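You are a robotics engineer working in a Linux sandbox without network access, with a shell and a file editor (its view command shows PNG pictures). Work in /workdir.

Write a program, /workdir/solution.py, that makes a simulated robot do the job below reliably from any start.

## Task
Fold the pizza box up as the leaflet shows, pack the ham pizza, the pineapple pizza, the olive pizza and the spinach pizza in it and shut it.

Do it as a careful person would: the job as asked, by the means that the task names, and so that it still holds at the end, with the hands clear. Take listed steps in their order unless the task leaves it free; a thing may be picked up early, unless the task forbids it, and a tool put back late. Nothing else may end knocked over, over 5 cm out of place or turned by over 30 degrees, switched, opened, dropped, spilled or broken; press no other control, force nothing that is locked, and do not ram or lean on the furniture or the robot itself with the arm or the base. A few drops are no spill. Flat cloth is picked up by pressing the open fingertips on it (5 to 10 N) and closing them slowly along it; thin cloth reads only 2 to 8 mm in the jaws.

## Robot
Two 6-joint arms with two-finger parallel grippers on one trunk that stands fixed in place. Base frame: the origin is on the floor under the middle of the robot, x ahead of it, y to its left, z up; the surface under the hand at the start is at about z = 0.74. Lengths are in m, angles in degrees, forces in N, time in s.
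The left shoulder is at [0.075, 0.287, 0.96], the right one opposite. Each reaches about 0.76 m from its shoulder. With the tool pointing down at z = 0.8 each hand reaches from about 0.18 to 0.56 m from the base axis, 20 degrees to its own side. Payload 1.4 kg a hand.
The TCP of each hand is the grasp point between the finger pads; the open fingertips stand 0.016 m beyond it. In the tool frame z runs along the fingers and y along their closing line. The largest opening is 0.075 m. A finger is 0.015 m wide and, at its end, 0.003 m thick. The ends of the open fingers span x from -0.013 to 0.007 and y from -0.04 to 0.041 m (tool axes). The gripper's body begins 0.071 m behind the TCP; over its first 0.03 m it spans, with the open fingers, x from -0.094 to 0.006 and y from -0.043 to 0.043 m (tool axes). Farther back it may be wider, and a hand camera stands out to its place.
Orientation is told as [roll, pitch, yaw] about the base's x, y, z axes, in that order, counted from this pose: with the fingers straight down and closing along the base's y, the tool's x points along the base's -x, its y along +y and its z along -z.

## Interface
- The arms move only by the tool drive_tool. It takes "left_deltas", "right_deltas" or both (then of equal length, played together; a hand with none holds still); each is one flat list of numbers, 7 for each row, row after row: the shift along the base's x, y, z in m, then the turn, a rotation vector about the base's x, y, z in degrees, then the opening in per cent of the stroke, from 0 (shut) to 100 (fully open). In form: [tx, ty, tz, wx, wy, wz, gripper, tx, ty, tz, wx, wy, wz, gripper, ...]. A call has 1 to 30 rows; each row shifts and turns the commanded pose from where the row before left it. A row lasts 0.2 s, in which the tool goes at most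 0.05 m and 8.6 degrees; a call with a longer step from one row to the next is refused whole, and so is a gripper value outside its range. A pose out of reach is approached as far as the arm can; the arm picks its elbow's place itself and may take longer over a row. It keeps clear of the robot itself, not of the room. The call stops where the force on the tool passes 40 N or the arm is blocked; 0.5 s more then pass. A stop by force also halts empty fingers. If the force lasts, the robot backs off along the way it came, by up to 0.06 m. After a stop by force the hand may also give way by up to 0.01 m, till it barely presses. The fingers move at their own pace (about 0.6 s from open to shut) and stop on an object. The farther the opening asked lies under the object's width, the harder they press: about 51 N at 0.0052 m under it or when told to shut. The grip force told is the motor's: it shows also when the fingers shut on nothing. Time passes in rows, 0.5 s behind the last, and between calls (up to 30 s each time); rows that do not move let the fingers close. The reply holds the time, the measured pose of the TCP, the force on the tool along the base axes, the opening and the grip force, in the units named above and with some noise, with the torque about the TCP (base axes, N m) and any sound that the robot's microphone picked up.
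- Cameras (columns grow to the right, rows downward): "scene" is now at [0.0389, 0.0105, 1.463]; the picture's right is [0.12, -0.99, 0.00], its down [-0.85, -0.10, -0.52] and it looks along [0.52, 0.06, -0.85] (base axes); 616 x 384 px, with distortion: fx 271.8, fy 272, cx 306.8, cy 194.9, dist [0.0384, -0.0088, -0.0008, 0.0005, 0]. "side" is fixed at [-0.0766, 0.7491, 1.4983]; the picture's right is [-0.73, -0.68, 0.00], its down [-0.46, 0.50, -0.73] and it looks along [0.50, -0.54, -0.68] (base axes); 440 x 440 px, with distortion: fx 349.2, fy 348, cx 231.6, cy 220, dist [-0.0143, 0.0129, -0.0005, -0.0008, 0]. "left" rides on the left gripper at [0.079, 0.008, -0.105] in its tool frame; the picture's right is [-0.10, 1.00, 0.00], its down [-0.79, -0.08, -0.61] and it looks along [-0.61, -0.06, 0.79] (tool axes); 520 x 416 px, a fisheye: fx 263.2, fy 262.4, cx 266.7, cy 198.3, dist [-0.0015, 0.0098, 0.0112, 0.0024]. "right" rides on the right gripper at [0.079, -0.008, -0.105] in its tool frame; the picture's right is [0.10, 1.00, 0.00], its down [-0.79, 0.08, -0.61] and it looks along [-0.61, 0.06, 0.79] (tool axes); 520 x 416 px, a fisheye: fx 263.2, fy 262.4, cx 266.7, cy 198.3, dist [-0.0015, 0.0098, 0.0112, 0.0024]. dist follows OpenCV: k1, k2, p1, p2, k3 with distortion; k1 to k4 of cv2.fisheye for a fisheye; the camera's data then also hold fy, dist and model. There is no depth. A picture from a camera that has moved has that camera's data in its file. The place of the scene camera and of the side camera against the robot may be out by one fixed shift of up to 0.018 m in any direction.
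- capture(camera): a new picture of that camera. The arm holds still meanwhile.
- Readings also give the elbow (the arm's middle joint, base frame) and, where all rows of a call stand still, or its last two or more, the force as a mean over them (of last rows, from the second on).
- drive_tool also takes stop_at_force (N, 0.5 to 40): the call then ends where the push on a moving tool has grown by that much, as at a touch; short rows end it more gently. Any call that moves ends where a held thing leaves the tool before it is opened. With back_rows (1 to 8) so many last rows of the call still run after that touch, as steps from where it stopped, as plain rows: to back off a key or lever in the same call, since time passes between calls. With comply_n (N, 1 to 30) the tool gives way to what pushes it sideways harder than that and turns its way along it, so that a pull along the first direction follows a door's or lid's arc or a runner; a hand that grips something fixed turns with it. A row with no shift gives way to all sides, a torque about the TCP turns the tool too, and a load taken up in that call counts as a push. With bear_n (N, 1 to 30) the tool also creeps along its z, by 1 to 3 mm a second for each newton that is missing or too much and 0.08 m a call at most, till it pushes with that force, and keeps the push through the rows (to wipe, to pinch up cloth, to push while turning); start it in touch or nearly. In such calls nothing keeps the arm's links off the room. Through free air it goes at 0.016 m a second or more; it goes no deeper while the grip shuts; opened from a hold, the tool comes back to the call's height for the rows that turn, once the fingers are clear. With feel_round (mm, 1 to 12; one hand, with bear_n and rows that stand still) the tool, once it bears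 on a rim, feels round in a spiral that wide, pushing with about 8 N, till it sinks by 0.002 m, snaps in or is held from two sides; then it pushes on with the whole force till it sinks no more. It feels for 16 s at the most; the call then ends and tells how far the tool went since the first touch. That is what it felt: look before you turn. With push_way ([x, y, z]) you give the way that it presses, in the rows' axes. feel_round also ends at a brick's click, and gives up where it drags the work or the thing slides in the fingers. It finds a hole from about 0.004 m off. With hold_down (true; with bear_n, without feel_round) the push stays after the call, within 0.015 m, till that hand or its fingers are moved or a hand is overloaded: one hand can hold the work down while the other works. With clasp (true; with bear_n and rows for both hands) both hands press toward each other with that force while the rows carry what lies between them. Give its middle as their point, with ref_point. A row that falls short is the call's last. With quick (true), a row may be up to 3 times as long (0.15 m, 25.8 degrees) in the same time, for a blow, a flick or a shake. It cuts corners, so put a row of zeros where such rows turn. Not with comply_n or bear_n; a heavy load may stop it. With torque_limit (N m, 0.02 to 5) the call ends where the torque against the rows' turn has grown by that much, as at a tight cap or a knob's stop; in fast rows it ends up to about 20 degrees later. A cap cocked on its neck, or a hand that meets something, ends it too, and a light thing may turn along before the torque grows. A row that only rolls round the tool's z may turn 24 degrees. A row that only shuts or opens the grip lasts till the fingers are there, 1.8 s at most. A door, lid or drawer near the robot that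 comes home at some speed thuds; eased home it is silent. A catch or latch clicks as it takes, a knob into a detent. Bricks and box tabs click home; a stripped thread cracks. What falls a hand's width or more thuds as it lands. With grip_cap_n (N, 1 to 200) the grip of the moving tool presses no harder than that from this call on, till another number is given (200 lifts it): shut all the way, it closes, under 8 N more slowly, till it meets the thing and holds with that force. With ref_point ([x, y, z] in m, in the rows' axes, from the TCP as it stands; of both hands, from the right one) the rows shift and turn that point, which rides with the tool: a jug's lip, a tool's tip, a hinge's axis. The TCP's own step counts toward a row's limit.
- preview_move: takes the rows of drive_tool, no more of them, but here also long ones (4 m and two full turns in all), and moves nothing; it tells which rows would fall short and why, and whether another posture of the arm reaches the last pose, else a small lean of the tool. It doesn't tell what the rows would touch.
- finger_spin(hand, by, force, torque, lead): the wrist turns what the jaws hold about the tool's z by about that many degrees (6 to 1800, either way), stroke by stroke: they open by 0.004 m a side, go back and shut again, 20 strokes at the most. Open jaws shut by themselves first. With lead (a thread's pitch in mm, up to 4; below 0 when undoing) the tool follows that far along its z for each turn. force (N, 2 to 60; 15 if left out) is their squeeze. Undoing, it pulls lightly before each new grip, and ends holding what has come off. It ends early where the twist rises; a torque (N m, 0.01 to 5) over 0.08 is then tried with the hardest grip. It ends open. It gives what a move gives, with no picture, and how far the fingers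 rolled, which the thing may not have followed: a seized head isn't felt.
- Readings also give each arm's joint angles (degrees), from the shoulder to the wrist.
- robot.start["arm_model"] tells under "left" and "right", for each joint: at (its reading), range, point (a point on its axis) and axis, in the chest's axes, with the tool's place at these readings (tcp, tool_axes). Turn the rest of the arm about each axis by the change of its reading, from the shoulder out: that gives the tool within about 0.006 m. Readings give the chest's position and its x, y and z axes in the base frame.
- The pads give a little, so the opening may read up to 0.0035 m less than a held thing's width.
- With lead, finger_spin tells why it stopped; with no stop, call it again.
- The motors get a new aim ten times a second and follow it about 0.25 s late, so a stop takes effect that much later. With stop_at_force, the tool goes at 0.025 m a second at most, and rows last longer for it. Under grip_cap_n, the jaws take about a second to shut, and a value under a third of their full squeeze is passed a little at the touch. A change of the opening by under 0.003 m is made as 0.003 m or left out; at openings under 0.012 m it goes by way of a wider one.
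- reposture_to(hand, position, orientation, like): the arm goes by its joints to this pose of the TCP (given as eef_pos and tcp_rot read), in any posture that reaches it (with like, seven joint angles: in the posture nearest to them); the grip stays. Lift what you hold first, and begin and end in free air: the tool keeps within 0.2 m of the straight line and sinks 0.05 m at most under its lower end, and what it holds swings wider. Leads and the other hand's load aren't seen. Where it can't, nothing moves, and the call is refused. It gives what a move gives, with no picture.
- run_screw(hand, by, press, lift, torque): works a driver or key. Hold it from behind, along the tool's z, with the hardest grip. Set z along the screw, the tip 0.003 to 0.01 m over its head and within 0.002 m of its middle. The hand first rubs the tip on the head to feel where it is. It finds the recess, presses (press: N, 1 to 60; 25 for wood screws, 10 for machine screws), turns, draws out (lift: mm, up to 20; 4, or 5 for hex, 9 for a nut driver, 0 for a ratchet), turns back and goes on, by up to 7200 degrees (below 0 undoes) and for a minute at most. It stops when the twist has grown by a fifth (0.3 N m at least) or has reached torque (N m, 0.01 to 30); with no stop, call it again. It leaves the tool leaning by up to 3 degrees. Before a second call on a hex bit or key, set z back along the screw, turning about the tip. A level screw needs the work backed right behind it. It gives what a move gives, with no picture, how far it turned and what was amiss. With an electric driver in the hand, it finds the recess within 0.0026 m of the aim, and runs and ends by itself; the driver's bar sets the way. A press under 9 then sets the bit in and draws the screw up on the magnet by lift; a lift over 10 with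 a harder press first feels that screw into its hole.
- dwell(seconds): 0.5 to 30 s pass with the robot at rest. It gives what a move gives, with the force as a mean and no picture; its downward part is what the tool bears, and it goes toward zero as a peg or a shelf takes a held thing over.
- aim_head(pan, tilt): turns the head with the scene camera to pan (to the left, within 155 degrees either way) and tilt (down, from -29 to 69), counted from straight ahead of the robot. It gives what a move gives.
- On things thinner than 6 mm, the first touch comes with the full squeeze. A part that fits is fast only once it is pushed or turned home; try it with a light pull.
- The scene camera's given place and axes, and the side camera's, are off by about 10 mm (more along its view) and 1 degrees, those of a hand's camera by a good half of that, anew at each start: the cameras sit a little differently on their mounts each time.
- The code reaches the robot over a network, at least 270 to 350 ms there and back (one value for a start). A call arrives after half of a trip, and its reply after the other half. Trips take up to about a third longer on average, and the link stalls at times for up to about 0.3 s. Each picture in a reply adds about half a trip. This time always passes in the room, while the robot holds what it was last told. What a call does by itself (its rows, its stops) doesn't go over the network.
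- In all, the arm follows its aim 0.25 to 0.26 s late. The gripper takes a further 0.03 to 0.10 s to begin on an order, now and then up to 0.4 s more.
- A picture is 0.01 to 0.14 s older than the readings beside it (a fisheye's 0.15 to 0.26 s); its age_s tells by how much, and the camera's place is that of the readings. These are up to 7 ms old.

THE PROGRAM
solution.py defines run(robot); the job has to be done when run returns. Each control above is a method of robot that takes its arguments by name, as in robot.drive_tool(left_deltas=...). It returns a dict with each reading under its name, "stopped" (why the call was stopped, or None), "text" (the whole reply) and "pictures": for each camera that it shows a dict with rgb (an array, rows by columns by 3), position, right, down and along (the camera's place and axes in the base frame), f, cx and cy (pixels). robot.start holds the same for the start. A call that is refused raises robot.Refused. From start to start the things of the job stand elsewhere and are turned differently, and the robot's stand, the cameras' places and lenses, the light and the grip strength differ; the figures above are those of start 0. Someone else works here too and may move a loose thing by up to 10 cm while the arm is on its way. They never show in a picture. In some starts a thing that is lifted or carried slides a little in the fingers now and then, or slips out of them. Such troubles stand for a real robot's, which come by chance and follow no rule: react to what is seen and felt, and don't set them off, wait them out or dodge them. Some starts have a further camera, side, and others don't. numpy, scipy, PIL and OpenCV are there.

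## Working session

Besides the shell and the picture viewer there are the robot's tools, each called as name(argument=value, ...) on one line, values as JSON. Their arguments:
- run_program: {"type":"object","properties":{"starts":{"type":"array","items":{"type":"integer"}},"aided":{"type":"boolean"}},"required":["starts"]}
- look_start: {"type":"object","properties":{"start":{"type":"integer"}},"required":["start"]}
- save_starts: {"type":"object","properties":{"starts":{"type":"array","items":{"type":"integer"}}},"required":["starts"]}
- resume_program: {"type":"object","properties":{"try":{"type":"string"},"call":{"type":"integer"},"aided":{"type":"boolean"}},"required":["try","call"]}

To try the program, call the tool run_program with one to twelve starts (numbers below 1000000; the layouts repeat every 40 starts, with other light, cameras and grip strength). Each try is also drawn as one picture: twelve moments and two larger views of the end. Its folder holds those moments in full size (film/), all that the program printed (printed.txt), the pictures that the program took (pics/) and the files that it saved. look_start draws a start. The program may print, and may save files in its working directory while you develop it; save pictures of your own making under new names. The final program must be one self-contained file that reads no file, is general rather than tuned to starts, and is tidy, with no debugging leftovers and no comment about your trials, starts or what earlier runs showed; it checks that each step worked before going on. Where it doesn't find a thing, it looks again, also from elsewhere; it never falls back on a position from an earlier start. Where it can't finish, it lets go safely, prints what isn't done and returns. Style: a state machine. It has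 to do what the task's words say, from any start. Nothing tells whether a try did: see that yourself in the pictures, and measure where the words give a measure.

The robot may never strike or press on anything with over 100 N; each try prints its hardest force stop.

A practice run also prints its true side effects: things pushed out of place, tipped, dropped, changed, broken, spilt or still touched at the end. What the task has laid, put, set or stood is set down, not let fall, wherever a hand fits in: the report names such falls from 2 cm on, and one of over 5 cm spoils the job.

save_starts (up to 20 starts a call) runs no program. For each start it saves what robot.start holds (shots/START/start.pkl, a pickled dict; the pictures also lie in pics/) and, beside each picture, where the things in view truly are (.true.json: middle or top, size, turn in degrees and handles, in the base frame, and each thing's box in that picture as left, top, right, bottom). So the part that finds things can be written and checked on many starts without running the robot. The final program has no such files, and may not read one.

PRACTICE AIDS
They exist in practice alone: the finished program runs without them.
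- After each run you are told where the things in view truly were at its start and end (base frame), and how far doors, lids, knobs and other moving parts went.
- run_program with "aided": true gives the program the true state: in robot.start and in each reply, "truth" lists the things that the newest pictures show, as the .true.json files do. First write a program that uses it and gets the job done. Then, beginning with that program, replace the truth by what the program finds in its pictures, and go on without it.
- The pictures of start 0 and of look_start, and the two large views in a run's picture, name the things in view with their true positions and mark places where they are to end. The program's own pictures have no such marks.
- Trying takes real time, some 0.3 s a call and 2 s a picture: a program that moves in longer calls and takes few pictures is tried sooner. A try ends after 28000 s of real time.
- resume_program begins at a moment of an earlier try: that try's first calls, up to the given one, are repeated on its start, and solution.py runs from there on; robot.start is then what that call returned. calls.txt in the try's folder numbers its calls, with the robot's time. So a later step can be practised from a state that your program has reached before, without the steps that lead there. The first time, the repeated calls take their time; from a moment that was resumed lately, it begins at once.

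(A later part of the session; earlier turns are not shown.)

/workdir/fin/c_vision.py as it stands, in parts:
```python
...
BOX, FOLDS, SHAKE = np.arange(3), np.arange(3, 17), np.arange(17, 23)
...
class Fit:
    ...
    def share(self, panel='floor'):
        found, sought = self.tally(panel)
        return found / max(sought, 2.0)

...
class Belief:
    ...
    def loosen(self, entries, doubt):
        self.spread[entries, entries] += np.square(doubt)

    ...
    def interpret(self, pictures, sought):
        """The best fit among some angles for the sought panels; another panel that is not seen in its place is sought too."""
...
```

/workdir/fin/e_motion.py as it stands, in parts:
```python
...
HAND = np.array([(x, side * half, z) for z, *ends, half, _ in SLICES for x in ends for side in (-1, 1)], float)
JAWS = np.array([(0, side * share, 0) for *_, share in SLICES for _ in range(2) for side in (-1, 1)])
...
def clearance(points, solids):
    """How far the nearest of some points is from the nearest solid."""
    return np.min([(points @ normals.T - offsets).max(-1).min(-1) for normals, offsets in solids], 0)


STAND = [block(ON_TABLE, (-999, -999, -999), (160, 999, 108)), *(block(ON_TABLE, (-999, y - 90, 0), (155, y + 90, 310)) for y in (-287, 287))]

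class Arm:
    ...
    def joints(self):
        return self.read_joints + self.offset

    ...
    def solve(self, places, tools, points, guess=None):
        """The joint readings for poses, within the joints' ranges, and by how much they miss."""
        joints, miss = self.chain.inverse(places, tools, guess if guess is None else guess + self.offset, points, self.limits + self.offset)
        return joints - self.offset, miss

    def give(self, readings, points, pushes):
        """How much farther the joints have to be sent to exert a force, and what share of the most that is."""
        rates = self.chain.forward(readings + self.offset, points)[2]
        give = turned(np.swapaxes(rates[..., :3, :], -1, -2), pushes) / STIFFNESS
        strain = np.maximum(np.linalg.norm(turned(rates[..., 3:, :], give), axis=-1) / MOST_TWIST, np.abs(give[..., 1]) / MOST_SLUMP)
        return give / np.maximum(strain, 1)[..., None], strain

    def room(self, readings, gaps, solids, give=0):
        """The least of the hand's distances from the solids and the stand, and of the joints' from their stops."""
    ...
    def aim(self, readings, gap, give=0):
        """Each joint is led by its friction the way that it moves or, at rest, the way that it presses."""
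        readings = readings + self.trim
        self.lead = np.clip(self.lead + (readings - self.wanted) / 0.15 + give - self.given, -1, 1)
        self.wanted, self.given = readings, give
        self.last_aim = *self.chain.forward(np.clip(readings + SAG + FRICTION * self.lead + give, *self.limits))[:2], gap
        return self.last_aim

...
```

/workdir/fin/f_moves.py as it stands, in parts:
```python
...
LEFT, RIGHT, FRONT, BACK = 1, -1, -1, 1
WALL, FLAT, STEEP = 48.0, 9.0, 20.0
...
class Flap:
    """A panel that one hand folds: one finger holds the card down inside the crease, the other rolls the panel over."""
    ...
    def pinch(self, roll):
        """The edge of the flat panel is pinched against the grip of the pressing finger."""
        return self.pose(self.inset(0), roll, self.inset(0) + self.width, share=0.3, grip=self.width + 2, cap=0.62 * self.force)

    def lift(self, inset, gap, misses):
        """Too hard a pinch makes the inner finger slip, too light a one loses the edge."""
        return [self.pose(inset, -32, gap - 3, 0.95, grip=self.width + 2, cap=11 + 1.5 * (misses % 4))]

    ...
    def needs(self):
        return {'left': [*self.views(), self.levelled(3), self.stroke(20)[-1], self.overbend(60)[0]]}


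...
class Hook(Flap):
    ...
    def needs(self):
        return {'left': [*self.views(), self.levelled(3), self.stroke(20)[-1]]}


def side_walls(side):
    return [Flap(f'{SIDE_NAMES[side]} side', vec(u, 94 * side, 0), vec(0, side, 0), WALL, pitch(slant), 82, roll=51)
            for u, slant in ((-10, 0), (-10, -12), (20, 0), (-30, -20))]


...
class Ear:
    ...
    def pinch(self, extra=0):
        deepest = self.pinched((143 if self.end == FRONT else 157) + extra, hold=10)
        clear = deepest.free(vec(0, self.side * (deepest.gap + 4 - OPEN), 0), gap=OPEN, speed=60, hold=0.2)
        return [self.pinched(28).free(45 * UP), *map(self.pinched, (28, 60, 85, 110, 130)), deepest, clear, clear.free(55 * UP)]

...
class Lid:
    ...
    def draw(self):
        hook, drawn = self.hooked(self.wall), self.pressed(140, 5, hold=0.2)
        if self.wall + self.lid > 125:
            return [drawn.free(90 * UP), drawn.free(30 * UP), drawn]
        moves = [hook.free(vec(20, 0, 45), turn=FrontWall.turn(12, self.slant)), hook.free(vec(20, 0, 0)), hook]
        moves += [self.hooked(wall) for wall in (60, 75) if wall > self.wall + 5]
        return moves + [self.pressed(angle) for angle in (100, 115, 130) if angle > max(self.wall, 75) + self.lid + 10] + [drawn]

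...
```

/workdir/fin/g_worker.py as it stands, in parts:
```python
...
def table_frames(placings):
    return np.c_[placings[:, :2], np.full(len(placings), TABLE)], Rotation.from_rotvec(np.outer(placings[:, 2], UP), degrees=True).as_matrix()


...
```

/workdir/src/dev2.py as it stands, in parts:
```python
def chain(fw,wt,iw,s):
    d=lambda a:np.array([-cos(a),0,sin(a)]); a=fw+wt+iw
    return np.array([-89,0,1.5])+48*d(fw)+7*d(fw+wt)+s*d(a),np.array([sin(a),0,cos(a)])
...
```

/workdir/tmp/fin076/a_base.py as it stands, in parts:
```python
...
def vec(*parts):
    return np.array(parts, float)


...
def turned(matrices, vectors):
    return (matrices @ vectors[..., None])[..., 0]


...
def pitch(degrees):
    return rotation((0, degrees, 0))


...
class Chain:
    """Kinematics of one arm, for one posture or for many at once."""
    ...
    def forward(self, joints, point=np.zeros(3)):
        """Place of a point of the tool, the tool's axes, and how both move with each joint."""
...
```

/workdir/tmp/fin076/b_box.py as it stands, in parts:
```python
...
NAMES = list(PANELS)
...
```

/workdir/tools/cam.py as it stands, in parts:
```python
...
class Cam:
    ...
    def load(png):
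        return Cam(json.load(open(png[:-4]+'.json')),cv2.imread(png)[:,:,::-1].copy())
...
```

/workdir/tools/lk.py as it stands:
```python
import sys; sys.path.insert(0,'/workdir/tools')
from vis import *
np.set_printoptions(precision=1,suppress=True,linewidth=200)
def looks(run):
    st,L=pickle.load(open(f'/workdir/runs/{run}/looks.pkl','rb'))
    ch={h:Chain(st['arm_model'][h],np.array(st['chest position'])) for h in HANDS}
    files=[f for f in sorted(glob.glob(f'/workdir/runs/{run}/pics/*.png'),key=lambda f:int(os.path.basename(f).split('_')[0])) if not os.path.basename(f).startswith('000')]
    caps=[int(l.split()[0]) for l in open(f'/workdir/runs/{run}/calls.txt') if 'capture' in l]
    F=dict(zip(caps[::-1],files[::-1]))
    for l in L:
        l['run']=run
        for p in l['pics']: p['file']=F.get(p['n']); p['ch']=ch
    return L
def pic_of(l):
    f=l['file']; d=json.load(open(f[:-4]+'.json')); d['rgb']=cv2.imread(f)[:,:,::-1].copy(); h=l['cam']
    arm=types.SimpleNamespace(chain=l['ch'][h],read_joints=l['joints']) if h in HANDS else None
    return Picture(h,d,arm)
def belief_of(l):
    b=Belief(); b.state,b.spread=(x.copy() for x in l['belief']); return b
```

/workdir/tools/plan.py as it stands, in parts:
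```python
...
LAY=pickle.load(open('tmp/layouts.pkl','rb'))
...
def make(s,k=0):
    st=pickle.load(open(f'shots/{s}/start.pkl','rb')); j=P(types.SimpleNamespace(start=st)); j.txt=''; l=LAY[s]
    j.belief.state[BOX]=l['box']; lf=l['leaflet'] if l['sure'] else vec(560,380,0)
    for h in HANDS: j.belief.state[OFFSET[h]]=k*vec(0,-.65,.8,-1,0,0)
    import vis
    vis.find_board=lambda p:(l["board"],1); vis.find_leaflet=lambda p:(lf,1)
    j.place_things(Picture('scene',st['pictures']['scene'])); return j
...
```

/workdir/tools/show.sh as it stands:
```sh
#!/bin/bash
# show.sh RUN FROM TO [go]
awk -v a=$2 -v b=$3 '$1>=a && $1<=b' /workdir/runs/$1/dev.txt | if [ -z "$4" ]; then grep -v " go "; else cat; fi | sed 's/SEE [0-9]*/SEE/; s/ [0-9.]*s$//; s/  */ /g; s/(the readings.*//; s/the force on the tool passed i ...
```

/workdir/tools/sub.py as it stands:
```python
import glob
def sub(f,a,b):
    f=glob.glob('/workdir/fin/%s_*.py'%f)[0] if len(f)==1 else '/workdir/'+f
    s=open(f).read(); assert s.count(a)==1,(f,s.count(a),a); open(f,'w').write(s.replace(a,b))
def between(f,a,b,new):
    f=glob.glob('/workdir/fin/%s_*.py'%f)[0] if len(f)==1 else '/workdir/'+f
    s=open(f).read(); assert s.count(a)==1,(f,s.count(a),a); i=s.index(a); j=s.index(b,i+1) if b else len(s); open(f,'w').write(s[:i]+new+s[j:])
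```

```bash
cd /workdir && cat > tools/t40.py <<'E'
from lk import *
ims=[]
for a in sys.argv[1:]:
    r,n=a.split(':'); l=[l for l in looks(r) if l['n']==int(n)][0]; P=list(map(pic_of,l['pics']))
    b=belief_of(l); b.loosen(BOX,(l['moved'],l['moved'],l['moved']/3)); f=b.interpret(P,l['sought'])
    print(a,f.share(),f.share(f.panel),f.state[:17]-l['truth'],{n:(round(x,1),round(y,1)) for n,x,y in zip(NAMES,f.found,f.sought) if y})
    for p in P: b.state=f.state; ims.append(draw(b,p,f.state,1.2))
while len(ims)%2: ims.append(ims[0]*0)
cv2.imwrite('tmp/m.png',np.vstack([np.hstack(ims[k:k+2]) for k in range(0,len(ims),2)]))
E
python3 tools/t40.py 077_start52:936 077_start52:933 077_start46:756 077_start50:975
```

```text
077_start52:936 0.7727698892221571 0.6920097017256459 [ 5.6  5.  -0.1 -1.6 -0.1  0.4 -0.2  2.1  1.3 -1.7  1.   1.5 52.9 -0.8 -0.9  0.1  7.5] {'right side': (np.float64(10.0), np.float64(10.0)), 'right back ear': (np.float64(0.0), np.float64(0.9)), 'back wall': (np.float64(0.0), np.float64(0.9)), 'lid': (np.float64(0.5), np.float64(3.0)), 'right wing': (np.float64(7.2), np.float64(8.2))}
077_start52:933 0.6711746300480188 0.6711746300480188 [ 8.   5.3  1.5 -1.5 -0.1  0.4 -0.2  2.1  1.4 -1.8  1.1  1.6 53.2  0.2 -0.9 -2.5  0.2] {'floor': (np.float64(0.5), np.float64(0.5)), 'left side': (np.float64(0.0), np.float64(0.5)), 'left front ear': (np.float64(0.5), np.float64(0.7)), 'front wall': (np.float64(0.4), np.float64(0.7)), 'wall top': (np.float64(2.0), np.float64(2.0)), 'inner wall': (np.float64(5.3), np.float64(5.3)), 'lid': (np.float64(1.5), np.float64(6.0)), 'left wing': (np.float64(6.8), np.float64(8.6)), 'right wing': (np.float64(2.6), np.float64(2.8)), 'flap': (np.float64(8.4), np.float64(14.7))}
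077_start46:756 0.9311616688083579 0.888672876371556 [ 6.8 -1.1  0.2  0.4 -0.5  0.4  0.5  1.   2.8 -2.2  4.6 -0.9 51.2 -3.8 12.3  1.9 -3.3] {'left side': (np.float64(1.8), np.float64(1.8)), 'right side': (np.float64(10.8), np.float64(11.8)), 'front wall': (np.float64(9.1), np.float64(9.1)), 'wall top': (np.float64(7.0), np.float64(7.0)), 'inner wall': (np.float64(6.0), np.float64(6.0)), 'lid': (np.float64(5.8), np.float64(8.6)), 'left wing': (np.float64(3.4), np.float64(4.4)), 'right wing': (np.float64(8.8), np.float64(8.8)), 'flap': (np.float64(12.4), np.float64(12.4))}
077_start50:975 0.8965074876623178 0.8304387253321973 [ -3.7   1.1   1.1  -1.6   1.9   0.4   0.9   1.5   2.1  -1.8   1.2   1.6  55.3  -4.6   2.  -22.1 -13. ] {'left side': (np.float64(3.0), np.float64(3.0)), 'right side': (np.float64(8.9), np.float64(8.9)), 'right back ear': (np.float64(0.4), np.float64(0.9)), 'front wall': (np.float64(6.6), np.float64(6.6)), 'wall top': (np.float64(7.0), np.float64(7.0)), 'back wall': (np.float64(1.0), np.float64(1.0)), 'lid': (np.float64(5.3), np.float64(9.0)), 'left wing': (np.float64(3.4), np.float64(3.4)), 'right wing': (np.float64(9.5), np.float64(11.2)), 'flap': (np.float64(9.4), np.float64(9.8))}
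```

View /workdir/tmp/m.png

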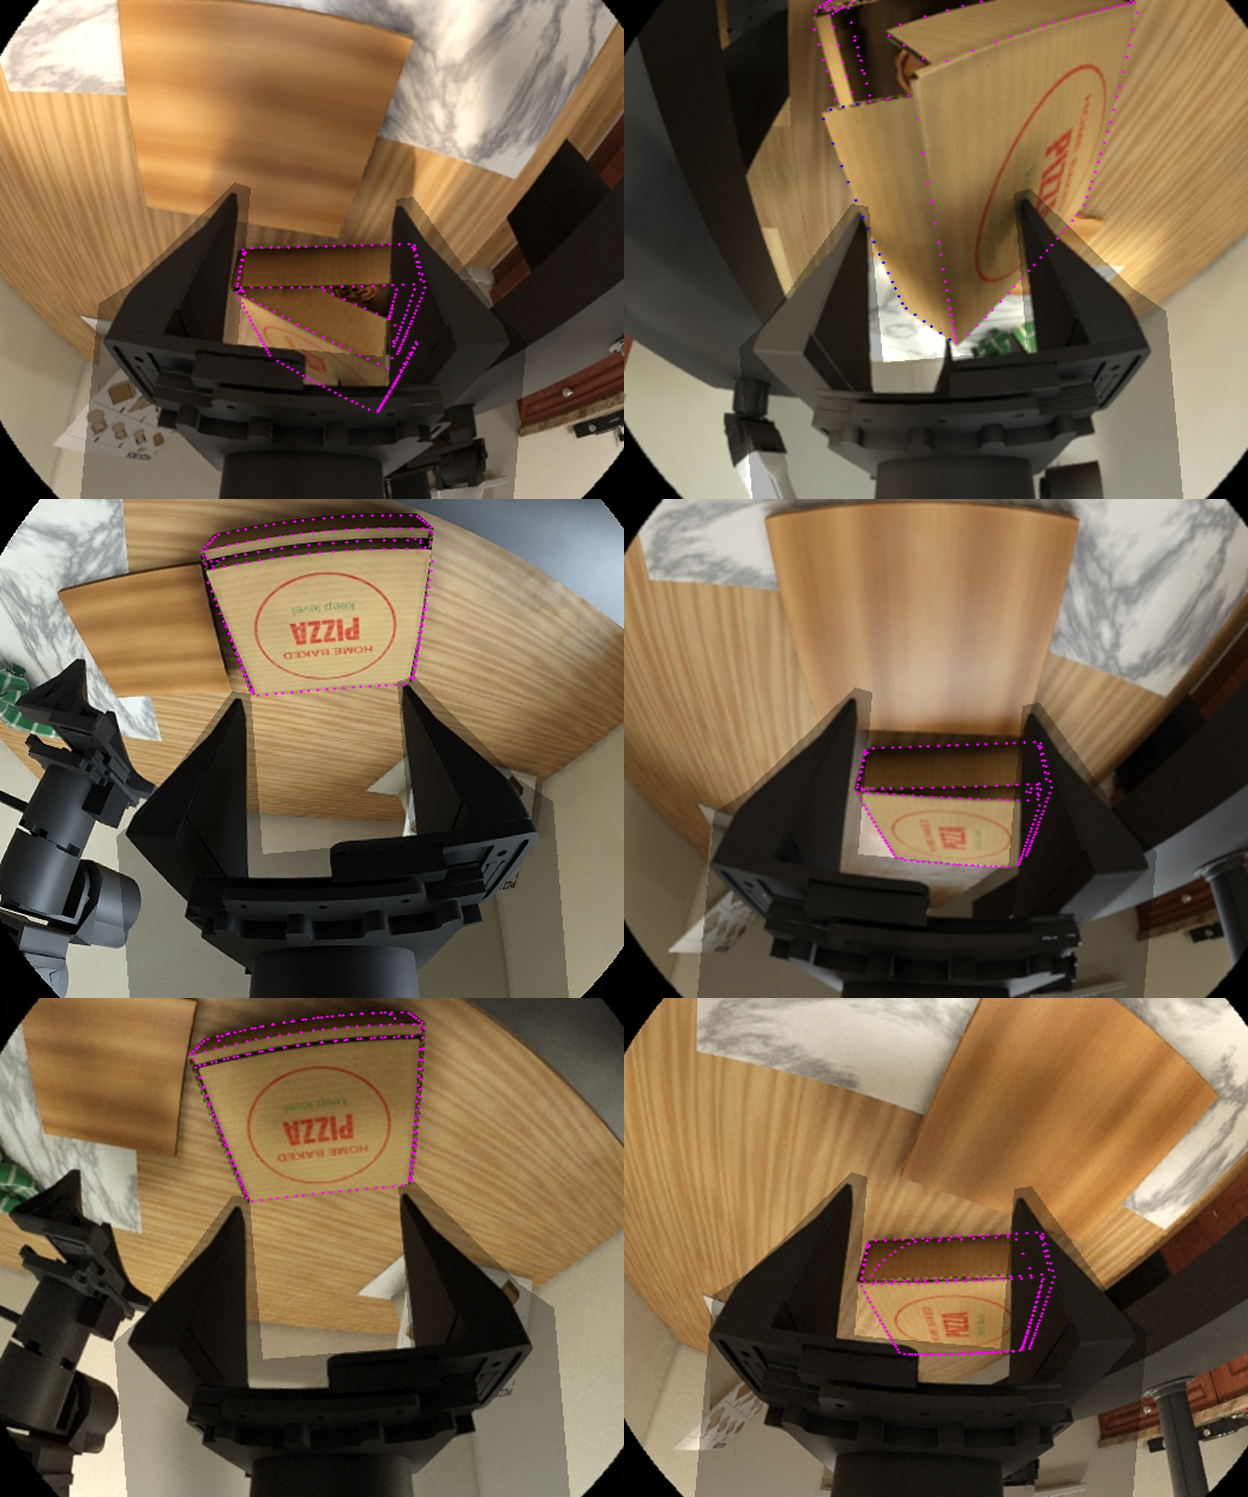

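```bash
cd /workdir && cat tools/plan.py | head -50; cat fin/a_base.py | sed -n 1,128p | grep -n "STIFF\|FRICT\|SAG\|def pitch\|def lean\|def yaw" 
```

```text
from vis import *
import time
LAY=pickle.load(open('tmp/layouts.pkl','rb'))
class P(Job):
    def carry(s,placing,grip):
        s.belief.state[BOX]=placing; s.txt+=' >%d,%d,%d'%tuple(placing)
    def arrange(s,ways,later=(),name=''):
        w=Job.arrange(s,ways,later); s.txt+=' %s%d:%d'%(name,[w is x for x in ways].index(True),s.room(w.needs())[0]); return w
def make(s,k=0):
    st=pickle.load(open(f'shots/{s}/start.pkl','rb')); j=P(types.SimpleNamespace(start=st)); j.txt=''; l=LAY[s]
    j.belief.state[BOX]=l['box']; lf=l['leaflet'] if l['sure'] else vec(560,380,0)
    for h in HANDS: j.belief.state[OFFSET[h]]=k*vec(0,-.65,.8,-1,0,0)
    import vis
    vis.find_board=lambda p:(l["board"],1); vis.find_leaflet=lambda p:(lf,1)
    j.place_things(Picture('scene',st['pictures']['scene'])); return j
def sim(s,k):
    j=make(s,k); E=lambda n,a:j.belief.expect(n,a,1)
    j.arrange(side_walls(LEFT),name='ls'); E('left side',88)
    j.arrange(side_walls(RIGHT),[[Ear(x,BACK)] for x in (LEFT,RIGHT)],'rs'); E('right side',88)
    ears=[Ear(RIGHT,BACK),Ear(LEFT,BACK),Ear(RIGHT,FRONT),Ear(LEFT,FRONT)]; steps=[[e] for e in ears]+[inner_walls(),hooks()]
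    for i,e in enumerate(ears): j.arrange([e],steps[i+1:i+3],''.join(w[0] for w in e.panel.split())); E(e.panel,90)
    j.arrange(inner_walls(),[hooks(),[FrontWall()]],'iw'); E('inner wall',90); j.arrange(hooks(),[[FrontWall()]],'hk'); E('front wall',33)
    j.arrange([FrontWall()],name='fw'); E('front wall',89); E('wall top',88)
    steps=[wings(LEFT),wings(RIGHT),lid_flaps()]
    for i,f in enumerate(steps): j.arrange(f,steps[i+1:],['lw','rw','fl'][i]); E(f[0].panel,88)
    j.arrange([BackWall()],[slots(*SLOT_PLACES[0]),slots(*SLOT_PLACES[-1])],'bw'); E('back wall',39)
    for p in SLOT_PLACES: j.arrange(slots(*p),[slots(*SLOT_PLACES[-1])],'p')
    j.arrange(j.lids(),name='lid')
    print(s,LAY[s]['box'].round(),j.txt,flush=True)
if __name__=='__main__':
    for s in map(int,sys.argv[2:]): t=time.time(); sim(s,float(sys.argv[1])); print('   %.0fs'%(time.time()-t))
57:def yaw(degrees):
61:def pitch(degrees):
65:def lean(toward, degrees):
77:STIFFNESS = vec(80, 80, 80, 10, 10, 10) * 1000 * DEGREE ** 2
78:FRICTION = vec(0.15, 1.15, 0.87, 0.65, 0.7, 0.6)
79:SAG = vec(0, -0.05, -0.25, 0.05, 0, 0)
```

```bash
cd /workdir && cat > tools/r48.py <<'E'
from plan import *
def parts(j,arm,poses):
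    fr=table_frames(j.belief.state[None,BOX]); origins,axes=(p[:,None] for p in fr)
    places,tools,points,pushes,gaps=(np.array([getattr(p,n) for p in poses]) for n in ('place','tool','point','push','gap'))
    rd,miss=arm.solve(origins+turned(axes,places),axes@tools,points); give,strain=arm.give(rd,points,turned(axes,pushes))
    hand=HAND+gaps[...,None,None]*JAWS
    (pl,to,_),(aim,at,_)=arm.chain.forward(rd+arm.offset),arm.chain.forward(rd+give)
    stops=np.min([b for q in (rd,rd+give) for b in (q-arm.limits[0],arm.limits[1]-q)],0)[0]
    for k,p in enumerate(poses):
        H=(aim[...,None,:]+hand@np.swapaxes(at,-1,-2))[0,k]
        print('  things %.0f stand %.0f stop %.0f(j%d) far %.0f strain %.0f miss %.0f'%(clearance((pl[...,None,:]+hand@np.swapaxes(to,-1,-2))[0,k],j.things.values()),clearance(H,STAND),3*stops[k].min(),stops[k].argmin(),140-np.linalg.norm(aim-arm.chain.forward(rd)[0],axis=-1)[0,k],44-32*strain[0,k],miss[0,k]),H[H[:,0].argmin()].round())
if __name__=='__main__':
    j=make(8); print(j.belief.state[BOX])
    for w in side_walls(LEFT):
        print(w.hinge, j.room(w.needs())); parts(j,j.left,w.needs()['left']+[w.pinch(2.4),w.lift(23,55,0)[0]])
E
cd /workdir && PYTHONPATH=tools python3 tools/r48.py; python3 - <<'E'
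import pickle,numpy as np
J=pickle.load(open('/workdir/runs/077_start48/joints.pkl','rb'))
for j in J:
    if j['n'] in (34,35,47,48): print(j['n'],j['wanted'].round(1),j['sent'].round(1),j['read'].round(1))
E
grep -n "ARRANGE" runs/07[246]_start{8,14}/dev.txt 2>/dev/null | grep "left side"
```

```text
34 [ 26.9  24.2 134.    4.3  98.8  36.6] [ 27.1  25.3 133.2   3.7  98.1  37.2] [ 27.   23.1 134.4   5.7  98.7  36.2]
35 [ 26.9  23.5 133.9   5.   98.8  36.6] [ 27.   23.5 134.3   6.2  98.6  36. ] [ 27.   23.5 134.3   6.2  98.6  36. ]
47 [ 26.8  23.4 134.4   3.9  98.9  36.4] [ 26.9  24.5 133.7   3.3  99.1  37. ] [ 26.8  23.  134.6   5.4  98.8  36. ]
48 [ 26.8  22.8 134.3   4.6  98.9  36.4] [ 26.9  23.2 134.6   5.8  98.6  35.9] [ 26.9  23.2 134.6   5.8  98.6  35.9]Traceback (most recent call last):
  File "/workdir/tools/r48.py", line 1, in <module>
    from plan import *
  File "/workdir/tools/plan.py", line 1, in <module>
    from vis import *
  File "/workdir/tools/vis.py", line 2, in <module>
    from data import *
  File "/workdir/tools/data.py", line 1, in <module>
    import sys,pickle,glob,os,json,numpy as np,cv2
ModuleNotFoundError: No module named 'cv2'
```

```bash
cd /workdir && python3 tools/r48.py; grep -n "ARRANGE" runs/07[2346]_start{8,14}/dev.txt 2>/dev/null | grep "left side"; sed -n 72,128p fin/a_base.py
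```

```text
[388.  50.   8.]
[-10.  94.   0.] [-14.922]
  things 139 stand 107 stop 89(j3) far 140 strain 44 miss 0 [267.  85. 976.]
  things 139 stand 99 stop 105(j3) far 140 strain 44 miss 0 [256. 165. 947.]
  things 92 stand 87 stop 167(j3) far 105 strain 26 miss 0 [247. 174. 820.]
  things 113 stand 123 stop 0(j3) far 51 strain 19 miss 1 [283.  24. 777.]
  things 101 stand 111 stop 0(j3) far 59 strain 20 miss 15 [271.  -3. 791.]
  things 94 stand 88 stop 164(j3) far 105 strain 26 miss 0 [248. 168. 820.]
  things 121 stand 118 stop 48(j3) far 67 strain 25 miss 0 [278.  44. 824.]
[-10.  94.   0.] [-3.71]
  things 148 stand 86 stop 128(j3) far 140 strain 44 miss 0 [240.  82. 951.]
  things 165 stand 74 stop 145(j3) far 140 strain 44 miss 0 [229. 161. 951.]
  things 117 stand 44 stop 145(j2) far 92 strain 26 miss 0 [204. 176. 842.]
  things 118 stand 90 stop 38(j3) far 61 strain 21 miss 0 [250.  18. 796.]
  things 92 stand 91 stop 0(j3) far 57 strain 19 miss 4 [251.  -7. 774.]
  things 120 stand 46 stop 149(j2) far 93 strain 26 miss 0 [206. 170. 842.]
  things 140 stand 82 stop 87(j3) far 78 strain 26 miss 0 [242.  53. 819.]
[20. 94.  0.] [-18.868]
  things 126 stand 137 stop 78(j3) far 140 strain 44 miss 0 [297.  90. 976.]
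  things 114 stand 125 stop 96(j3) far 140 strain 44 miss 0 [285. 169. 947.]
  things 66 stand 114 stop 155(j3) far 100 strain 24 miss 0 [274. 178. 816.]
  things 106 stand 145 stop 0(j3) far 55 strain 22 miss 5 [305.  21. 803.]
  things 97 stand 133 stop 0(j3) far 61 strain 22 miss 19 [293.   7. 792.]
  things 68 stand 116 stop 152(j3) far 100 strain 24 miss 0 [276. 172. 816.]
  things 95 stand 146 stop 35(j3) far 65 strain 25 miss 0 [306.  60. 794.]
[-30.  94.   0.] [-0.182]
  things 153 stand 56 stop 155(j3) far 140 strain 44 miss 0 [206.  77. 932.]
  things 195 stand 41 stop 146(j2) far 140 strain 44 miss 0 [194. 156. 932.]
  things 148 stand -0 stop 109(j2) far 80 strain 27 miss 0 [160. 177. 833.]
  things 128 stand 50 stop 65(j3) far 66 strain 21 miss 0 [210.  25. 791.]
  things 100 stand 56 stop 17(j3) far 59 strain 18 miss 0 [216.  -6. 764.]
  things 150 stand 2 stop 112(j2) far 81 strain 27 miss 0 [162. 171. 833.]
  things 149 stand 41 stop 115(j3) far 82 strain 27 miss 0 [201.  59. 813.]


# ---------------------------------------------------------------- the arms

JOINTS = [0, 1, 3, 4, 5, 6]
STIFFNESS = vec(80, 80, 80, 10, 10, 10) * 1000 * DEGREE ** 2
FRICTION = vec(0.15, 1.15, 0.87, 0.65, 0.7, 0.6)
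SAG = vec(0, -0.05, -0.25, 0.05, 0, 0)


class Chain:
    """Kinematics of one arm, for one posture or for many at once."""

    def __init__(self, model, chest):
        self.rest = np.array(model['at'])[JOINTS]
        self.limits = np.array(model['range'], float)[JOINTS].T
        self.points = 1000 * (np.array(model['point'])[JOINTS] + chest)
        self.axes = unit(np.array(model['axis'])[JOINTS])
        self.spins = np.cross(np.eye(3), self.axes[:, None])
        self.tcp = 1000 * (np.array(model['tcp']) + chest)
        self.tool = Rotation.from_matrix(np.array(model['tool_axes']).T).as_matrix()

    def forward(self, joints, point=np.zeros(3)):
        """Place of a point of the tool, the tool's axes, and how both move with each joint."""
        angles = (joints - self.rest)[..., None, None]
        steps = np.eye(3) + sin(angles) * self.spins + (1 - cos(angles)) * (self.spins @ self.spins)
        turn, shift = np.eye(3), np.zeros(3)
        points, axes = np.empty((2, *joints.shape, 3))
        for i in range(6):
            points[..., i, :], axes[..., i, :] = turn @ self.points[i] + shift, turn @ self.axes[i]
            turn = turn @ steps[..., i, :, :]
            shift = points[..., i, :] - turn @ self.points[i]
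        tool = turn @ self.tool
        place = turn @ self.tcp + shift + turned(tool, point)
        rates = np.concatenate([np.cross(axes, place[..., None, :] - points) * DEGREE, axes], -1)
        return place, tool, np.swapaxes(rates, -1, -2)

    def inverse(self, place, tool, joints=None, point=np.zeros(3), limits=(-np.inf, np.inf)):
        """Joint angles for a pose, found from a guess, and by how much they miss it."""
        if joints is None:
            way, sense = place - self.points[0], self.axes[0, 2]
            swing = sense * np.arctan2(way[..., 1], way[..., 0]) / DEGREE
            roll = (swing + sense * np.arctan2(tool[..., 0, 1], tool[..., 1, 1]) / DEGREE + 180) % 360 - 180
            joints = np.stack(np.broadcast_arrays(swing, 30.0, 90.0, 60.0, 90.0, roll), -1)
        weight = vec(1, 1, 1, 1.75, 1.75, 1.75)
        for _ in range(16):
            at, axes, rates = self.forward(joints, point)
            error = np.concatenate([place - at, turn_of(tool @ np.swapaxes(axes, -1, -2))], -1) * weight
            if np.abs(error).max() < 0.05:
                break
            rates = np.swapaxes(rates * weight[:, None], -1, -2)
            pull = turned(rates, error)
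            rates = rates * ~((joints <= limits[0]) & (pull < 0) | (joints >= limits[1]) & (pull > 0))[..., None]
            damping = (0.01 + 1.5e-4 * (error ** 2).sum(-1))[..., None, None] * np.eye(6)
            step = np.linalg.solve(rates @ np.swapaxes(rates, -1, -2) + damping, rates @ error[..., None])[..., 0]
            joints = np.clip(joints + step / np.maximum(np.abs(step).max(-1, keepdims=True) / 20, 1), *limits)
        return joints, np.linalg.norm(error, axis=-1)
```

```bash
cd /workdir && cat > tools/r49.py <<'E'
from lk import *
import re
for d in sorted(glob.glob('runs/07[467]_start*')):
    ns=[(int(l.split()[0]),re.search(r'short by ([\d.]+)',l)[1]) for l in open(d+'/dev.txt') if "meet the robot" in l and 'short by' in l]
    if not ns: continue
    st,L=pickle.load(open(d+'/looks.pkl','rb')); J=pickle.load(open(d+'/joints.pkl','rb'))
    for n,s in ns:
        j=[j for j in J if j['n']==n]
        if not j: continue
        j=j[-1]; ch=Chain(st['arm_model'][j['h']],np.array(st['chest position'])); p,t,_=ch.forward(j['read']); H=p+(HAND+75*JAWS)@t.T
        cam=p+t@vec(90,0,-110)
        print(d[5:],n,j['h'][0],s,j['read'].round(),'tcp',p.round(),'cam',cam.round(),'minx',H[H[:,0].argmin()].round(),'stand %.0f'%clearance(H,STAND),'push %.0f'%np.linalg.norm(j['push']))
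print(ch.limits,ch.points)
E
python3 tools/r49.py | cut -c1-200; python3 - <<'E'
import pickle,numpy as np
np.set_printoptions(suppress=True)
for r,ns in (('47',(357,359)),('52',(352,354)),('55',(395,397)),('49',(460,461))):
    J=pickle.load(open(f'/workdir/runs/077_start{r}/joints.pkl','rb'))
    for j in J:
        if j['n'] in ns: print(r,j['n'],j['wanted'].round(),j['read'].round(),round(j['z']))
E
```

```text
074_start11 611 l 0.008 [ -3.   7. 147.  31.  89.   6.] tcp [206. 300. 792.] cam [129. 288. 911.] minx [110. 306. 898.] stand -45 push 0
074_start12 211 r 0.006 [ 63.  57.  68.  44. 113.  76.] tcp [312. 148. 774.] cam [186. 171. 836.] minx [163. 155. 842.] stand 3 push 0
074_start12 748 l 0.007 [ -2.  12. 146.  30.  88.   9.] tcp [202. 293. 782.] cam [131. 280. 905.] minx [111. 297. 893.] stand -44 push 0
074_start15 204 r 0.008 [ 65.  53.  72.  43. 114.  92.] tcp [304. 160. 790.] cam [185. 205. 852.] minx [158. 194. 855.] stand 3 push 0
074_start16 827 l 0.006 [ 30. -28. 133.  72.  88.  -1.] tcp [158. 239. 946.] cam [  78.  290. 1052.] minx [  56.  281. 1067.] stand -14 push 0
074_start16 904 l 0.005 [ 41. -31. 132.  78.  88.   7.] tcp [126. 228. 956.] cam [  51.  282. 1065.] minx [  29.  272. 1051.] stand -11 push 0
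074_start19 245 r 0.007 [ 60.  42.  94.  28. 110.  80.] tcp [305. 100. 785.] cam [183. 129. 851.] minx [158. 115. 856.] stand 8 push 0
074_start19 829 l 0.004 [ -9. -30. 142.  68.  89. -32.] tcp [157. 338. 913.] cam [  74.  375. 1022.] minx [  53.  362. 1037.] stand -30 push 0
074_start19 857 l 0.004 [ -8. -29. 143.  68.  90. -31.] tcp [153. 335. 910.] cam [  72.  371. 1021.] minx [  51.  358. 1007.] stand -33 push 0
074_start19 906 l 0.007 [-10. -29. 142.  68.  89. -32.] tcp [156. 339. 912.] cam [  73.  374. 1021.] minx [  53.  361. 1008.] stand -30 push 0
076_start33 959 l 0.004 [71. 76. 28. 87. 94. 74.] tcp [ 180. -157.  785.] cam [  90. -182.  891.] minx [  75. -167.  910.] stand -9 push 0
076_start33 961 l 0.008 [71. 80. 24. 88. 94. 75.] tcp [ 184. -154.  769.] cam [  93. -184.  874.] minx [  78. -169.  893.] stand -10 push 0
076_start35 779 l 0.005 [ 34. -14. 149.  37.  94.  54.] tcp [194. 180. 840.] cam [ 94. 152. 937.] minx [ 72. 166. 949.] stand 1 push 0
076_start35 790 l 0.006 [ 32. -15. 150.  38.  94.  52.] tcp [193. 189. 841.] cam [ 94. 159. 939.] minx [ 72. 173. 951.] stand 1 push 0
076_start35 801 l 0.005 [ 33. -16. 149.  39.  94.  53.] tcp [194. 185. 845.] cam [ 93. 156. 942.] minx [ 71. 170. 954.] stand 0 push 0
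077_start48 35 l 0.003 [ 27.  23. 134.   6.  99.  36.] tcp [333. 160. 755.] cam [214. 143. 832.] minx [193. 160. 841.] stand 33 push 21
077_start48 48 l 0.005 [ 27.  23. 135.   6.  99.  36.] tcp [333. 161. 756.] cam [214. 144. 832.] minx [193. 161. 841.] stand 33 push 21
077_start48 68 l 0.004 [ 27.  23. 135.   6.  99.  37.] tcp [334. 161. 756.] cam [215. 142. 831.] minx [193. 159. 840.] stand 33 push 21
077_start48 89 l 0.005 [ 28.  23. 134.   6.  99.  39.] tcp [332. 154. 756.] cam [213. 134. 831.] minx [192. 150. 840.] stand 32 push 21
077_start49 461 l 0.008 [ 53.   9. 135.  23.  84. -35.] tcp [230.  83. 816.] cam [224. 198. 900.] minx [162. 106. 881.] stand 9 push 0
077_start55 388 l 0.008 [ 47.  22. 135.  16.  82. -23.] tcp [232. 107. 758.] cam [204. 211. 852.] minx [170. 102. 816.] stand 10 push 0
[[-148.  -88.    2.  -88.    2. -118.]
 [ 173.  118.  175.   88.  178.  118.]] [[  60.1  300.2  919. ]
 [  78.8  293.1  959.9]
 [ 164.2  260.5 1207.6]
 [ 399.5  171.  1192. ]
 [ 436.9  156.8 1118.3]
 [ 400.   170.5 1082.7]]
47 357 [ 46.   6. 137.  38.  91. -40.] [ 46.   6. 136.  38.  90. -41.] 71
47 359 [ 46.  -4. 124.  61.  91. -40.] [ 46.  -5. 125.  58.  91. -40.] 160
52 352 [ 41.  -3. 144.  31.  83. -49.] [ 41.  -5. 147.  28.  85. -48.] 70
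52 354 [ 40. -19. 133.  55.  84. -49.] [ 40. -20. 134.  53.  85. -49.] 165
55 395 [ 50.   9. 132.  31.  85. -21.] [ 48.  11. 132.  33.  83. -22.] 72
55 397 [ 47.  -1. 120.  57.  84. -23.] [ 47.  -1. 121.  54.  84. -23.] 160
49 460 [ 53.   7. 133.  27.  84. -36.] [ 53.   7. 133.  28.  83. -36.] 75
49 461 [ 53.  14. 136.  16.  84. -36.] [ 53.   9. 135.  23.  84. -35.] 35
```

```bash
cd /workdir && for p in "lw left wing" "rw right wing" "flap flap"; do set -- $p; a=$1; shift; python3 tools/st.py 077 $a "$*" | cut -c1-210; done; tools/show.sh 077_start49 346 385 | cut -c1-110 | head -30
```

```text
45 <3 207,79> | L^44 w47 18 | ^152 w7 88 | ^162 w7 98
46 <3 244,103> | L^17 w42 17 | ^61 w36 36 | ^154 w6 91 | ^164 w6 99
47 <3 289,145> | L^9 w42 9 | ^56 w36 27 | ^142 w2 81 | ^161 w7 97 | ^97 w2 89 d-84+59
48 
49 <3 220,80> | L^17 w41 17 | ^80 w41 42 | ^161 w7 97 | ^167 w6 101
50 <3 229,59> | L^0 w42 0 | L^0 w41 0(4) | L^4 w42 4(8) | L^46 w46 21 | ^142 w3 80 | ^159 w7 96
51 <1 216,79> | L^11 w43 11 | ^11 w15 11 | L^62 w48 28(24) | ^149 w5 88 | ^165 w6 100
52 <3 276,137> | L^0 w43 0 | L^6 w40 6 | L^52 w48 22 | ^141 w3 81 | ^161 w7 97
53 <1 259,136> | L^44 w48 17 | ^80 w42 40(36) | ^156 w7 93 | ^161 w7 97
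54 <3 210,79> | L^3 w41 3 | L^8 w41 8 | ^54 w36 33 | ^157 w8 94 | ^166 w6 100
55 <3 233,86> | L^0 w41 0 | L^3 w40 3 | L^51 w50 21 | ^143 w3 84 | ^161 w7 97 | ^97 w2 89 d-35+112
56 <3 207,77> | L^8 w42 8 | ^54 w36 33 | ^147 w4 86 | ^164 w6 98
45 <0 206,78> | L^45 w49 20 | ^88 w41 44 | ^162 w7 98 | ^165 w6 99
46 <2 247,102> | L^50 w51 21 | ^144 w3 82 | ^162 w7 98
47 <0 207,204> | L^14 w43 14 | ^76 w44 39(33) | ^155 w7 94 | ^158 w6 94
48 
49 <0 222,81> | L^7 w39 7 | ^53 w37 24 d-3+13 | ^141 w3 81 | ^157 w7 95
50 <2 230,60> | <2 230,60> | L^3 w42 3(7) | ^3 w2 3 d-18+20 | <0 213,78> | ^63 w35 36 | ^141 w3 81 | ^158 w7 96
51 <0 217,80> | L^11 w42 11(15) | ^80 w46 40(20) | ^150 w3 82 | ^159 w7 96
52 <0 273,145> | L^0 w42 0(8) | L^20 w40 20 | ^64 w35 37(28) d-9+3 | ^151 w5 87 | ^161 w7 97
53 <2 260,133> | L^47 w52 18 | ^103 w36 56 | ^161 w8 96 | ^164 w7 99(103) | ^99 w2 99 d-54-44
54 <0 209,77> | L^3 w43 3 | L^41 w43 23(19) | ^115 w28 63 | ^163 w6 98 | ^166 w6 101
55 <0 200,202> | L^0 w41 0(5) | L^44 w47 17 | ^72 w40 37(26) | ^153 w3 82 | ^156 w7 94
56 <0 206,73> | L^20 w40 20 | ^86 w41 44 | ^161 w8 96 | ^162 w7 97
45 <1 210,81> | L^38 w43 16(11) | ^60 w34 30(3) d-19-10 | L^71 w42 34(14) | ^148 w9 74 | ^74 w2 74 d+166+42
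46 <1 253,103> | L^50 w50 22 | ^136 w2 78 d-2-8 | ^78 w2 78 d+72+10
47 <1 206,209> | L^19 w44 19 | ^70 w25 38 d-15-14 | ^137 w3 77 | ^77 w2 77 d+151-46
48 
49 <1 220,95> | L^41 w44 16 | ^60 w35 34(11) d-17-9 | ^137 w4 71
50 <1 226,84> | L^41 w45 17(11) | ^61 w34 31 d-29-11 | ^135 w3 77 | ^77 w2 77 d+138-54
51 <1 224,79> | L^47 w48 19(13) | ^64 w34 36(2) d-19-10 | L^66 w42 36(14) d+9+2 | ^136 w3 78 | ^78 w2 78 d+118+9
52 <1 271,148> | L^43 w45 18(13) | ^64 w34 34 d-9-13 | ^134 w3 79 | ^79 w2 79 d+118+41
53 <1 211,96> | L^48 w50 19(14) | ^64 w34 36(16) d-13-14 | ^141 w6 75(71) | ^75 w2 75 d+158+57
54 <1 212,81> | L^48 w49 20(13) | ^115 w27 63 | ^159 w9 95 | ^95 w2 95 d+145-17
55 <1 199,205> | L^18 w41 18(13) | ^63 w34 34 d-11-21 | ^151 w3 80 | ^80 w2 80 d+150-29
56 <1 209,75> | L^43 w45 19 | ^64 w34 35(0) d-15-14 | L^64 w43 35(30) | ^154 w8 91 | ^91 w3 91 d+146-11
349 SEE left sh 0.84 err [-10.3 0.7 0.5] wt+26 iw+4
349 STROKE inner wall 29
351 do L[-134 19 41] e[-2 2 -3] F[0 0 -3] w75/0 | 
352 do L[-135 18 8] e[-3 1 0] F[0 1 -4] w75/0 | 
353 do L[-135 18 4] e[-4 -3 1] F[6 0 -22] w74/0 | 435 78 0 
354 do L[-139 19 4] e[-14 -1 1] F[12 -3 -14] w0/45 | 430 78 0 
356 do L[-139 19 4] e[-12 -2 1] F[12 -2 -15] w0/45 | 432 78 0 
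357 do L[-129 11 95] e[7 -7 5] F[0 -2 3] w74/0 | 
363 SEE left inner wall sh 0.85 0.86 a=9 err [-10.5 2.9 0.5] wt+17 iw+9
363 STROKE inner wall 27
365 do L[-153 22 41] e[-3 3 -2] F[-1 -1 -3] w74/0 | 
366 do L[-153 21 8] e[-3 2 0] F[-1 0 -2] w74/0 | 
367 do L[-152 22 4] e[-2 -1 1] F[4 1 -20] w73/0 | 437 77 0 
368 !! stopped in row 1 (left hand):  40 N 
369 do L[-119 16 92] e[4 -8 2] F[1 0 3] w75/0 | 420 76 0 
375 SEE left inner wall sh 0.82 0.76 a=17 err [-10.4 2.9 0.7] wt+16 iw+17
375 STROKE inner wall 33
377 do L[-135 22 43] e[-3 3 -4] F[0 -2 -3] w75/0 | 
378 do L[-135 22 8] e[-3 2 0] F[0 0 -3] w75/0 | 
379 do L[-132 23 4] e[-3 0 1] F[5 1 -22] w74/0 | 422 75 1 
380 do L[-143 23 4] e[-19 0 1] F[12 -3 -15] w0/20 | 417 74 1 
382 do L[-142 23 4] e[-11 -1 1] F[12 -2 -14] w0/19 | 425 74 1 
383 do L[-134 14 97] e[6 -9 7] F[-1 -1 3] w73/0 | ls=84 lfe=82
```

```bash
cd /workdir && cp -r fin tmp/fin077 && cat > tools/r50.py <<'E'
from plan import *
G=[(u,s) for u in (-30,-10,5,20) for s in (0,-12,-17,-22)]
R=[]
for s in range(40):
    j=make(s,0); r=[j.room(Flap('left side',vec(u,94,0),vec(0,1,0),WALL,pitch(sl),82,roll=51).needs())[0] for u,sl in G]; R.append(r)
    if max(r[4],r[5],r[12])<16: print(s,LAY[s]['box'].round(),np.round(r).astype(int))
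E
python3 - <<'E'
import sys; sys.path.insert(0,'/workdir/tools')
from sub import *
sub('e',"(160, 999, 108))","(165, 999, 108))")
E
python3 tools/r50.py
```

```text
2 [351.  68.   4.] [ -1  -3 -19 -34  -3  12  -5 -16  -5  18   9  -8  -7  18  19   6]
8 [388.  50.   8.] [-12  -2   4 -11 -15  -4   3   6 -17  -5   0  19 -19  -7  -2  16]
14 [369.  44.  19.] [-17 -10 -21 -33 -18 -11 -10 -20 -20 -11  -8 -11 -21 -12  -9  -5]
23 [298. 182.   2.] [ -8 -45 -63 -76  11 -26 -45 -63  15 -19 -30 -49  16  -5 -23 -36]
27 [392.  43.  12.] [-17  -7  -4 -13 -19  -9  -5  -1 -21 -10  -6  -1 -23 -11  -7  -2]
29 [302.  81.  24.] [-15 -27 -35 -43 -16 -27 -35 -43 -12 -27 -35 -43  -3 -27 -34 -43]
39 [296. 154.  13.] [-22 -59 -59 -60 -12 -47 -62 -63   1 -34 -51 -64  14 -22 -38 -55]
```

```bash
cd /workdir && cat > tools/r50.py <<'E'
from plan import *
U=(-30,-10,5,20,35,50); S=(8,0,-12,-17,-22,-28,-34)
for s in (2,8,14,23,27,29,39):
    j=make(s,0); r=[[j.room(Flap('left side',vec(u,94,0),vec(0,1,0),WALL,pitch(sl),82,roll=51).needs())[0] for sl in S] for u in U]
    print(s,LAY[s]['box'].round(),' | '.join('%d: '%u+' '.join('%d'%x for x in row) for u,row in zip(U,r)))
E
python3 tools/r50.py; grep -h "ARRANGE Flap left side" runs/07[2467]_start{2,14,54,23,27,29,39}/dev.txt 2>/dev/null; python3 tools/st.py 077 ls 'left side' | cut -c1-150
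```

```text
2 [351.  68.   4.] -30: -7 0 -2 -18 -33 -49 -62 | -10: -10 -3 12 -4 -16 -32 -46 | 5: -12 -5 17 8 -7 -26 -41 | 20: -15 -7 18 19 5 -13 -29 | 35: -17 -9 13 19 19 0 -17 | 50: -20 -11 7 20 20 13 -4
8 [388.  50.   8.] -30: -19 -12 -2 4 -11 -28 -42 | -10: -22 -14 -3 3 6 -11 -27 | 5: -24 -16 -5 0 19 1 -14 | 20: -27 -18 -6 -1 16 14 -2 | 35: -29 -20 -8 -2 12 18 10 | 50: -32 -23 -9 -4 6 18 13
14 [369.  44.  19.] -30: -21 -16 -9 -21 -33 -45 -55 | -10: -23 -18 -10 -9 -20 -32 -46 | 5: -25 -19 -11 -7 -11 -26 -39 | 20: -27 -21 -12 -8 -4 -14 -28 | 35: -29 -22 -13 -9 -5 -2 -17 | 50: -31 -24 -14 -10 -5 -1 -5
23 [298. 182.   2.] -30: 12 -8 -44 -62 -76 -75 -79 | -10: 13 10 -25 -44 -62 -76 -75 | 5: 14 15 -18 -30 -48 -68 -75 | 20: 14 15 -4 -22 -35 -55 -72 | 35: 15 16 6 -8 -25 -45 -60 | 50: 15 17 18 2 -11 -31 -48
27 [392.  43.  12.] -30: -23 -17 -7 -3 -12 -29 -43 | -10: -26 -19 -8 -4 0 -12 -27 | 5: -28 -21 -10 -5 -1 0 -15 | 20: -30 -23 -11 -6 -2 12 -3 | 35: -32 -24 -12 -7 -3 14 9 | 50: -35 -27 -14 -9 -4 11 14
29 [302.  81.  24.] -30: -12 -15 -27 -34 -43 -55 -67 | -10: -3 -15 -27 -34 -43 -55 -68 | 5: -5 -11 -27 -34 -43 -55 -68 | 20: -6 -2 -27 -34 -42 -55 -67 | 35: -8 -4 -21 -34 -42 -54 -67 | 50: -10 -5 -8 -22 -35 -49 -59
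39 [296. 154.  13.] -30: -4 -21 -59 -59 -60 -69 -71 | -10: 11 -12 -47 -62 -63 -63 -72 | 5: 12 1 -33 -51 -64 -65 -67 | 20: 12 13 -22 -37 -54 -67 -68 | 35: 13 14 -13 -29 -41 -60 -70 | 50: 13 15 0 -16 -32 -48 -64
24 ARRANGE Flap left side 1 room 13
24 ARRANGE Flap left side 1 room 15
24 ARRANGE Flap left side 1 room -10
31 ARRANGE Flap left side 1 room -10
46 ARRANGE Flap left side 1 room -9
59 ARRANGE Flap left side 1 room -11
72 ARRANGE Flap left side 1 room -13
23 ARRANGE Flap left side 2 room 14
24 ARRANGE Flap left side 3 room -18
31 ARRANGE Flap left side 3 room -19
45 ARRANGE Flap left side 3 room -13
59 ARRANGE Flap left side 3 room -13
72 ARRANGE Flap left side 3 room -25
85 ARRANGE Flap left side 3 room -50
110 ARRANGE Flap left side 1 room 21
24 ARRANGE Flap left side 2 room 13
45 <2 323,174> | L^39 w52 15(10) | ^57 w44 26 d-1-9 | ^82 w44 42 | ^143 w3 85
46 <1 352,187> | L^43 w56 16 | ^60 w43 33 d+1-12 | ^143 w2 85
47 <2 293,250> | L^42 w56 16 | ^66 w46 32 | ^143 w2 85
48 <3 388,50> | <3 388,50> | <3 389,45> | <3 389,45>
49 <2 292,205> | L^7 w51 7 | L^47 w52 20(16) | ^65 w45 32 d-1-11 | ^143 w2 85 | ^89 w2 85 d+2-12
50 <1 345,140> | L^39 w50 14 | ^58 w43 30 d-3-11 | ^88 w42 44 | ^143 w2 85
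51 <0 374,179> | L^2 w51 2 | L^16 w50 16 | ^62 w46 30 d-1-10 | ^142 w2 84
52 <1 365,239> | L^6 w48 6 | L^47 w52 20 | ^64 w43 32 | ^143 w2 85
53 <1 342,167> | L^14 w48 14 | ^60 w46 29 | ^90 w42 45 | ^143 w2 85 | ^90 w2 85 d-4+37
54 <1 369,44> | <1 369,44> | <1 367,47> | <1 371,40> | <1 374,35> | ^88 w2 81 d-27+81
55 <0 431,226> | L^5 w50 5 | L^39 w52 16 | ^67 w47 34 | ^141 w2 84
56 <1 410,139> | L^42 w55 16 | ^73 w50 36 | ^143 w3 85
```

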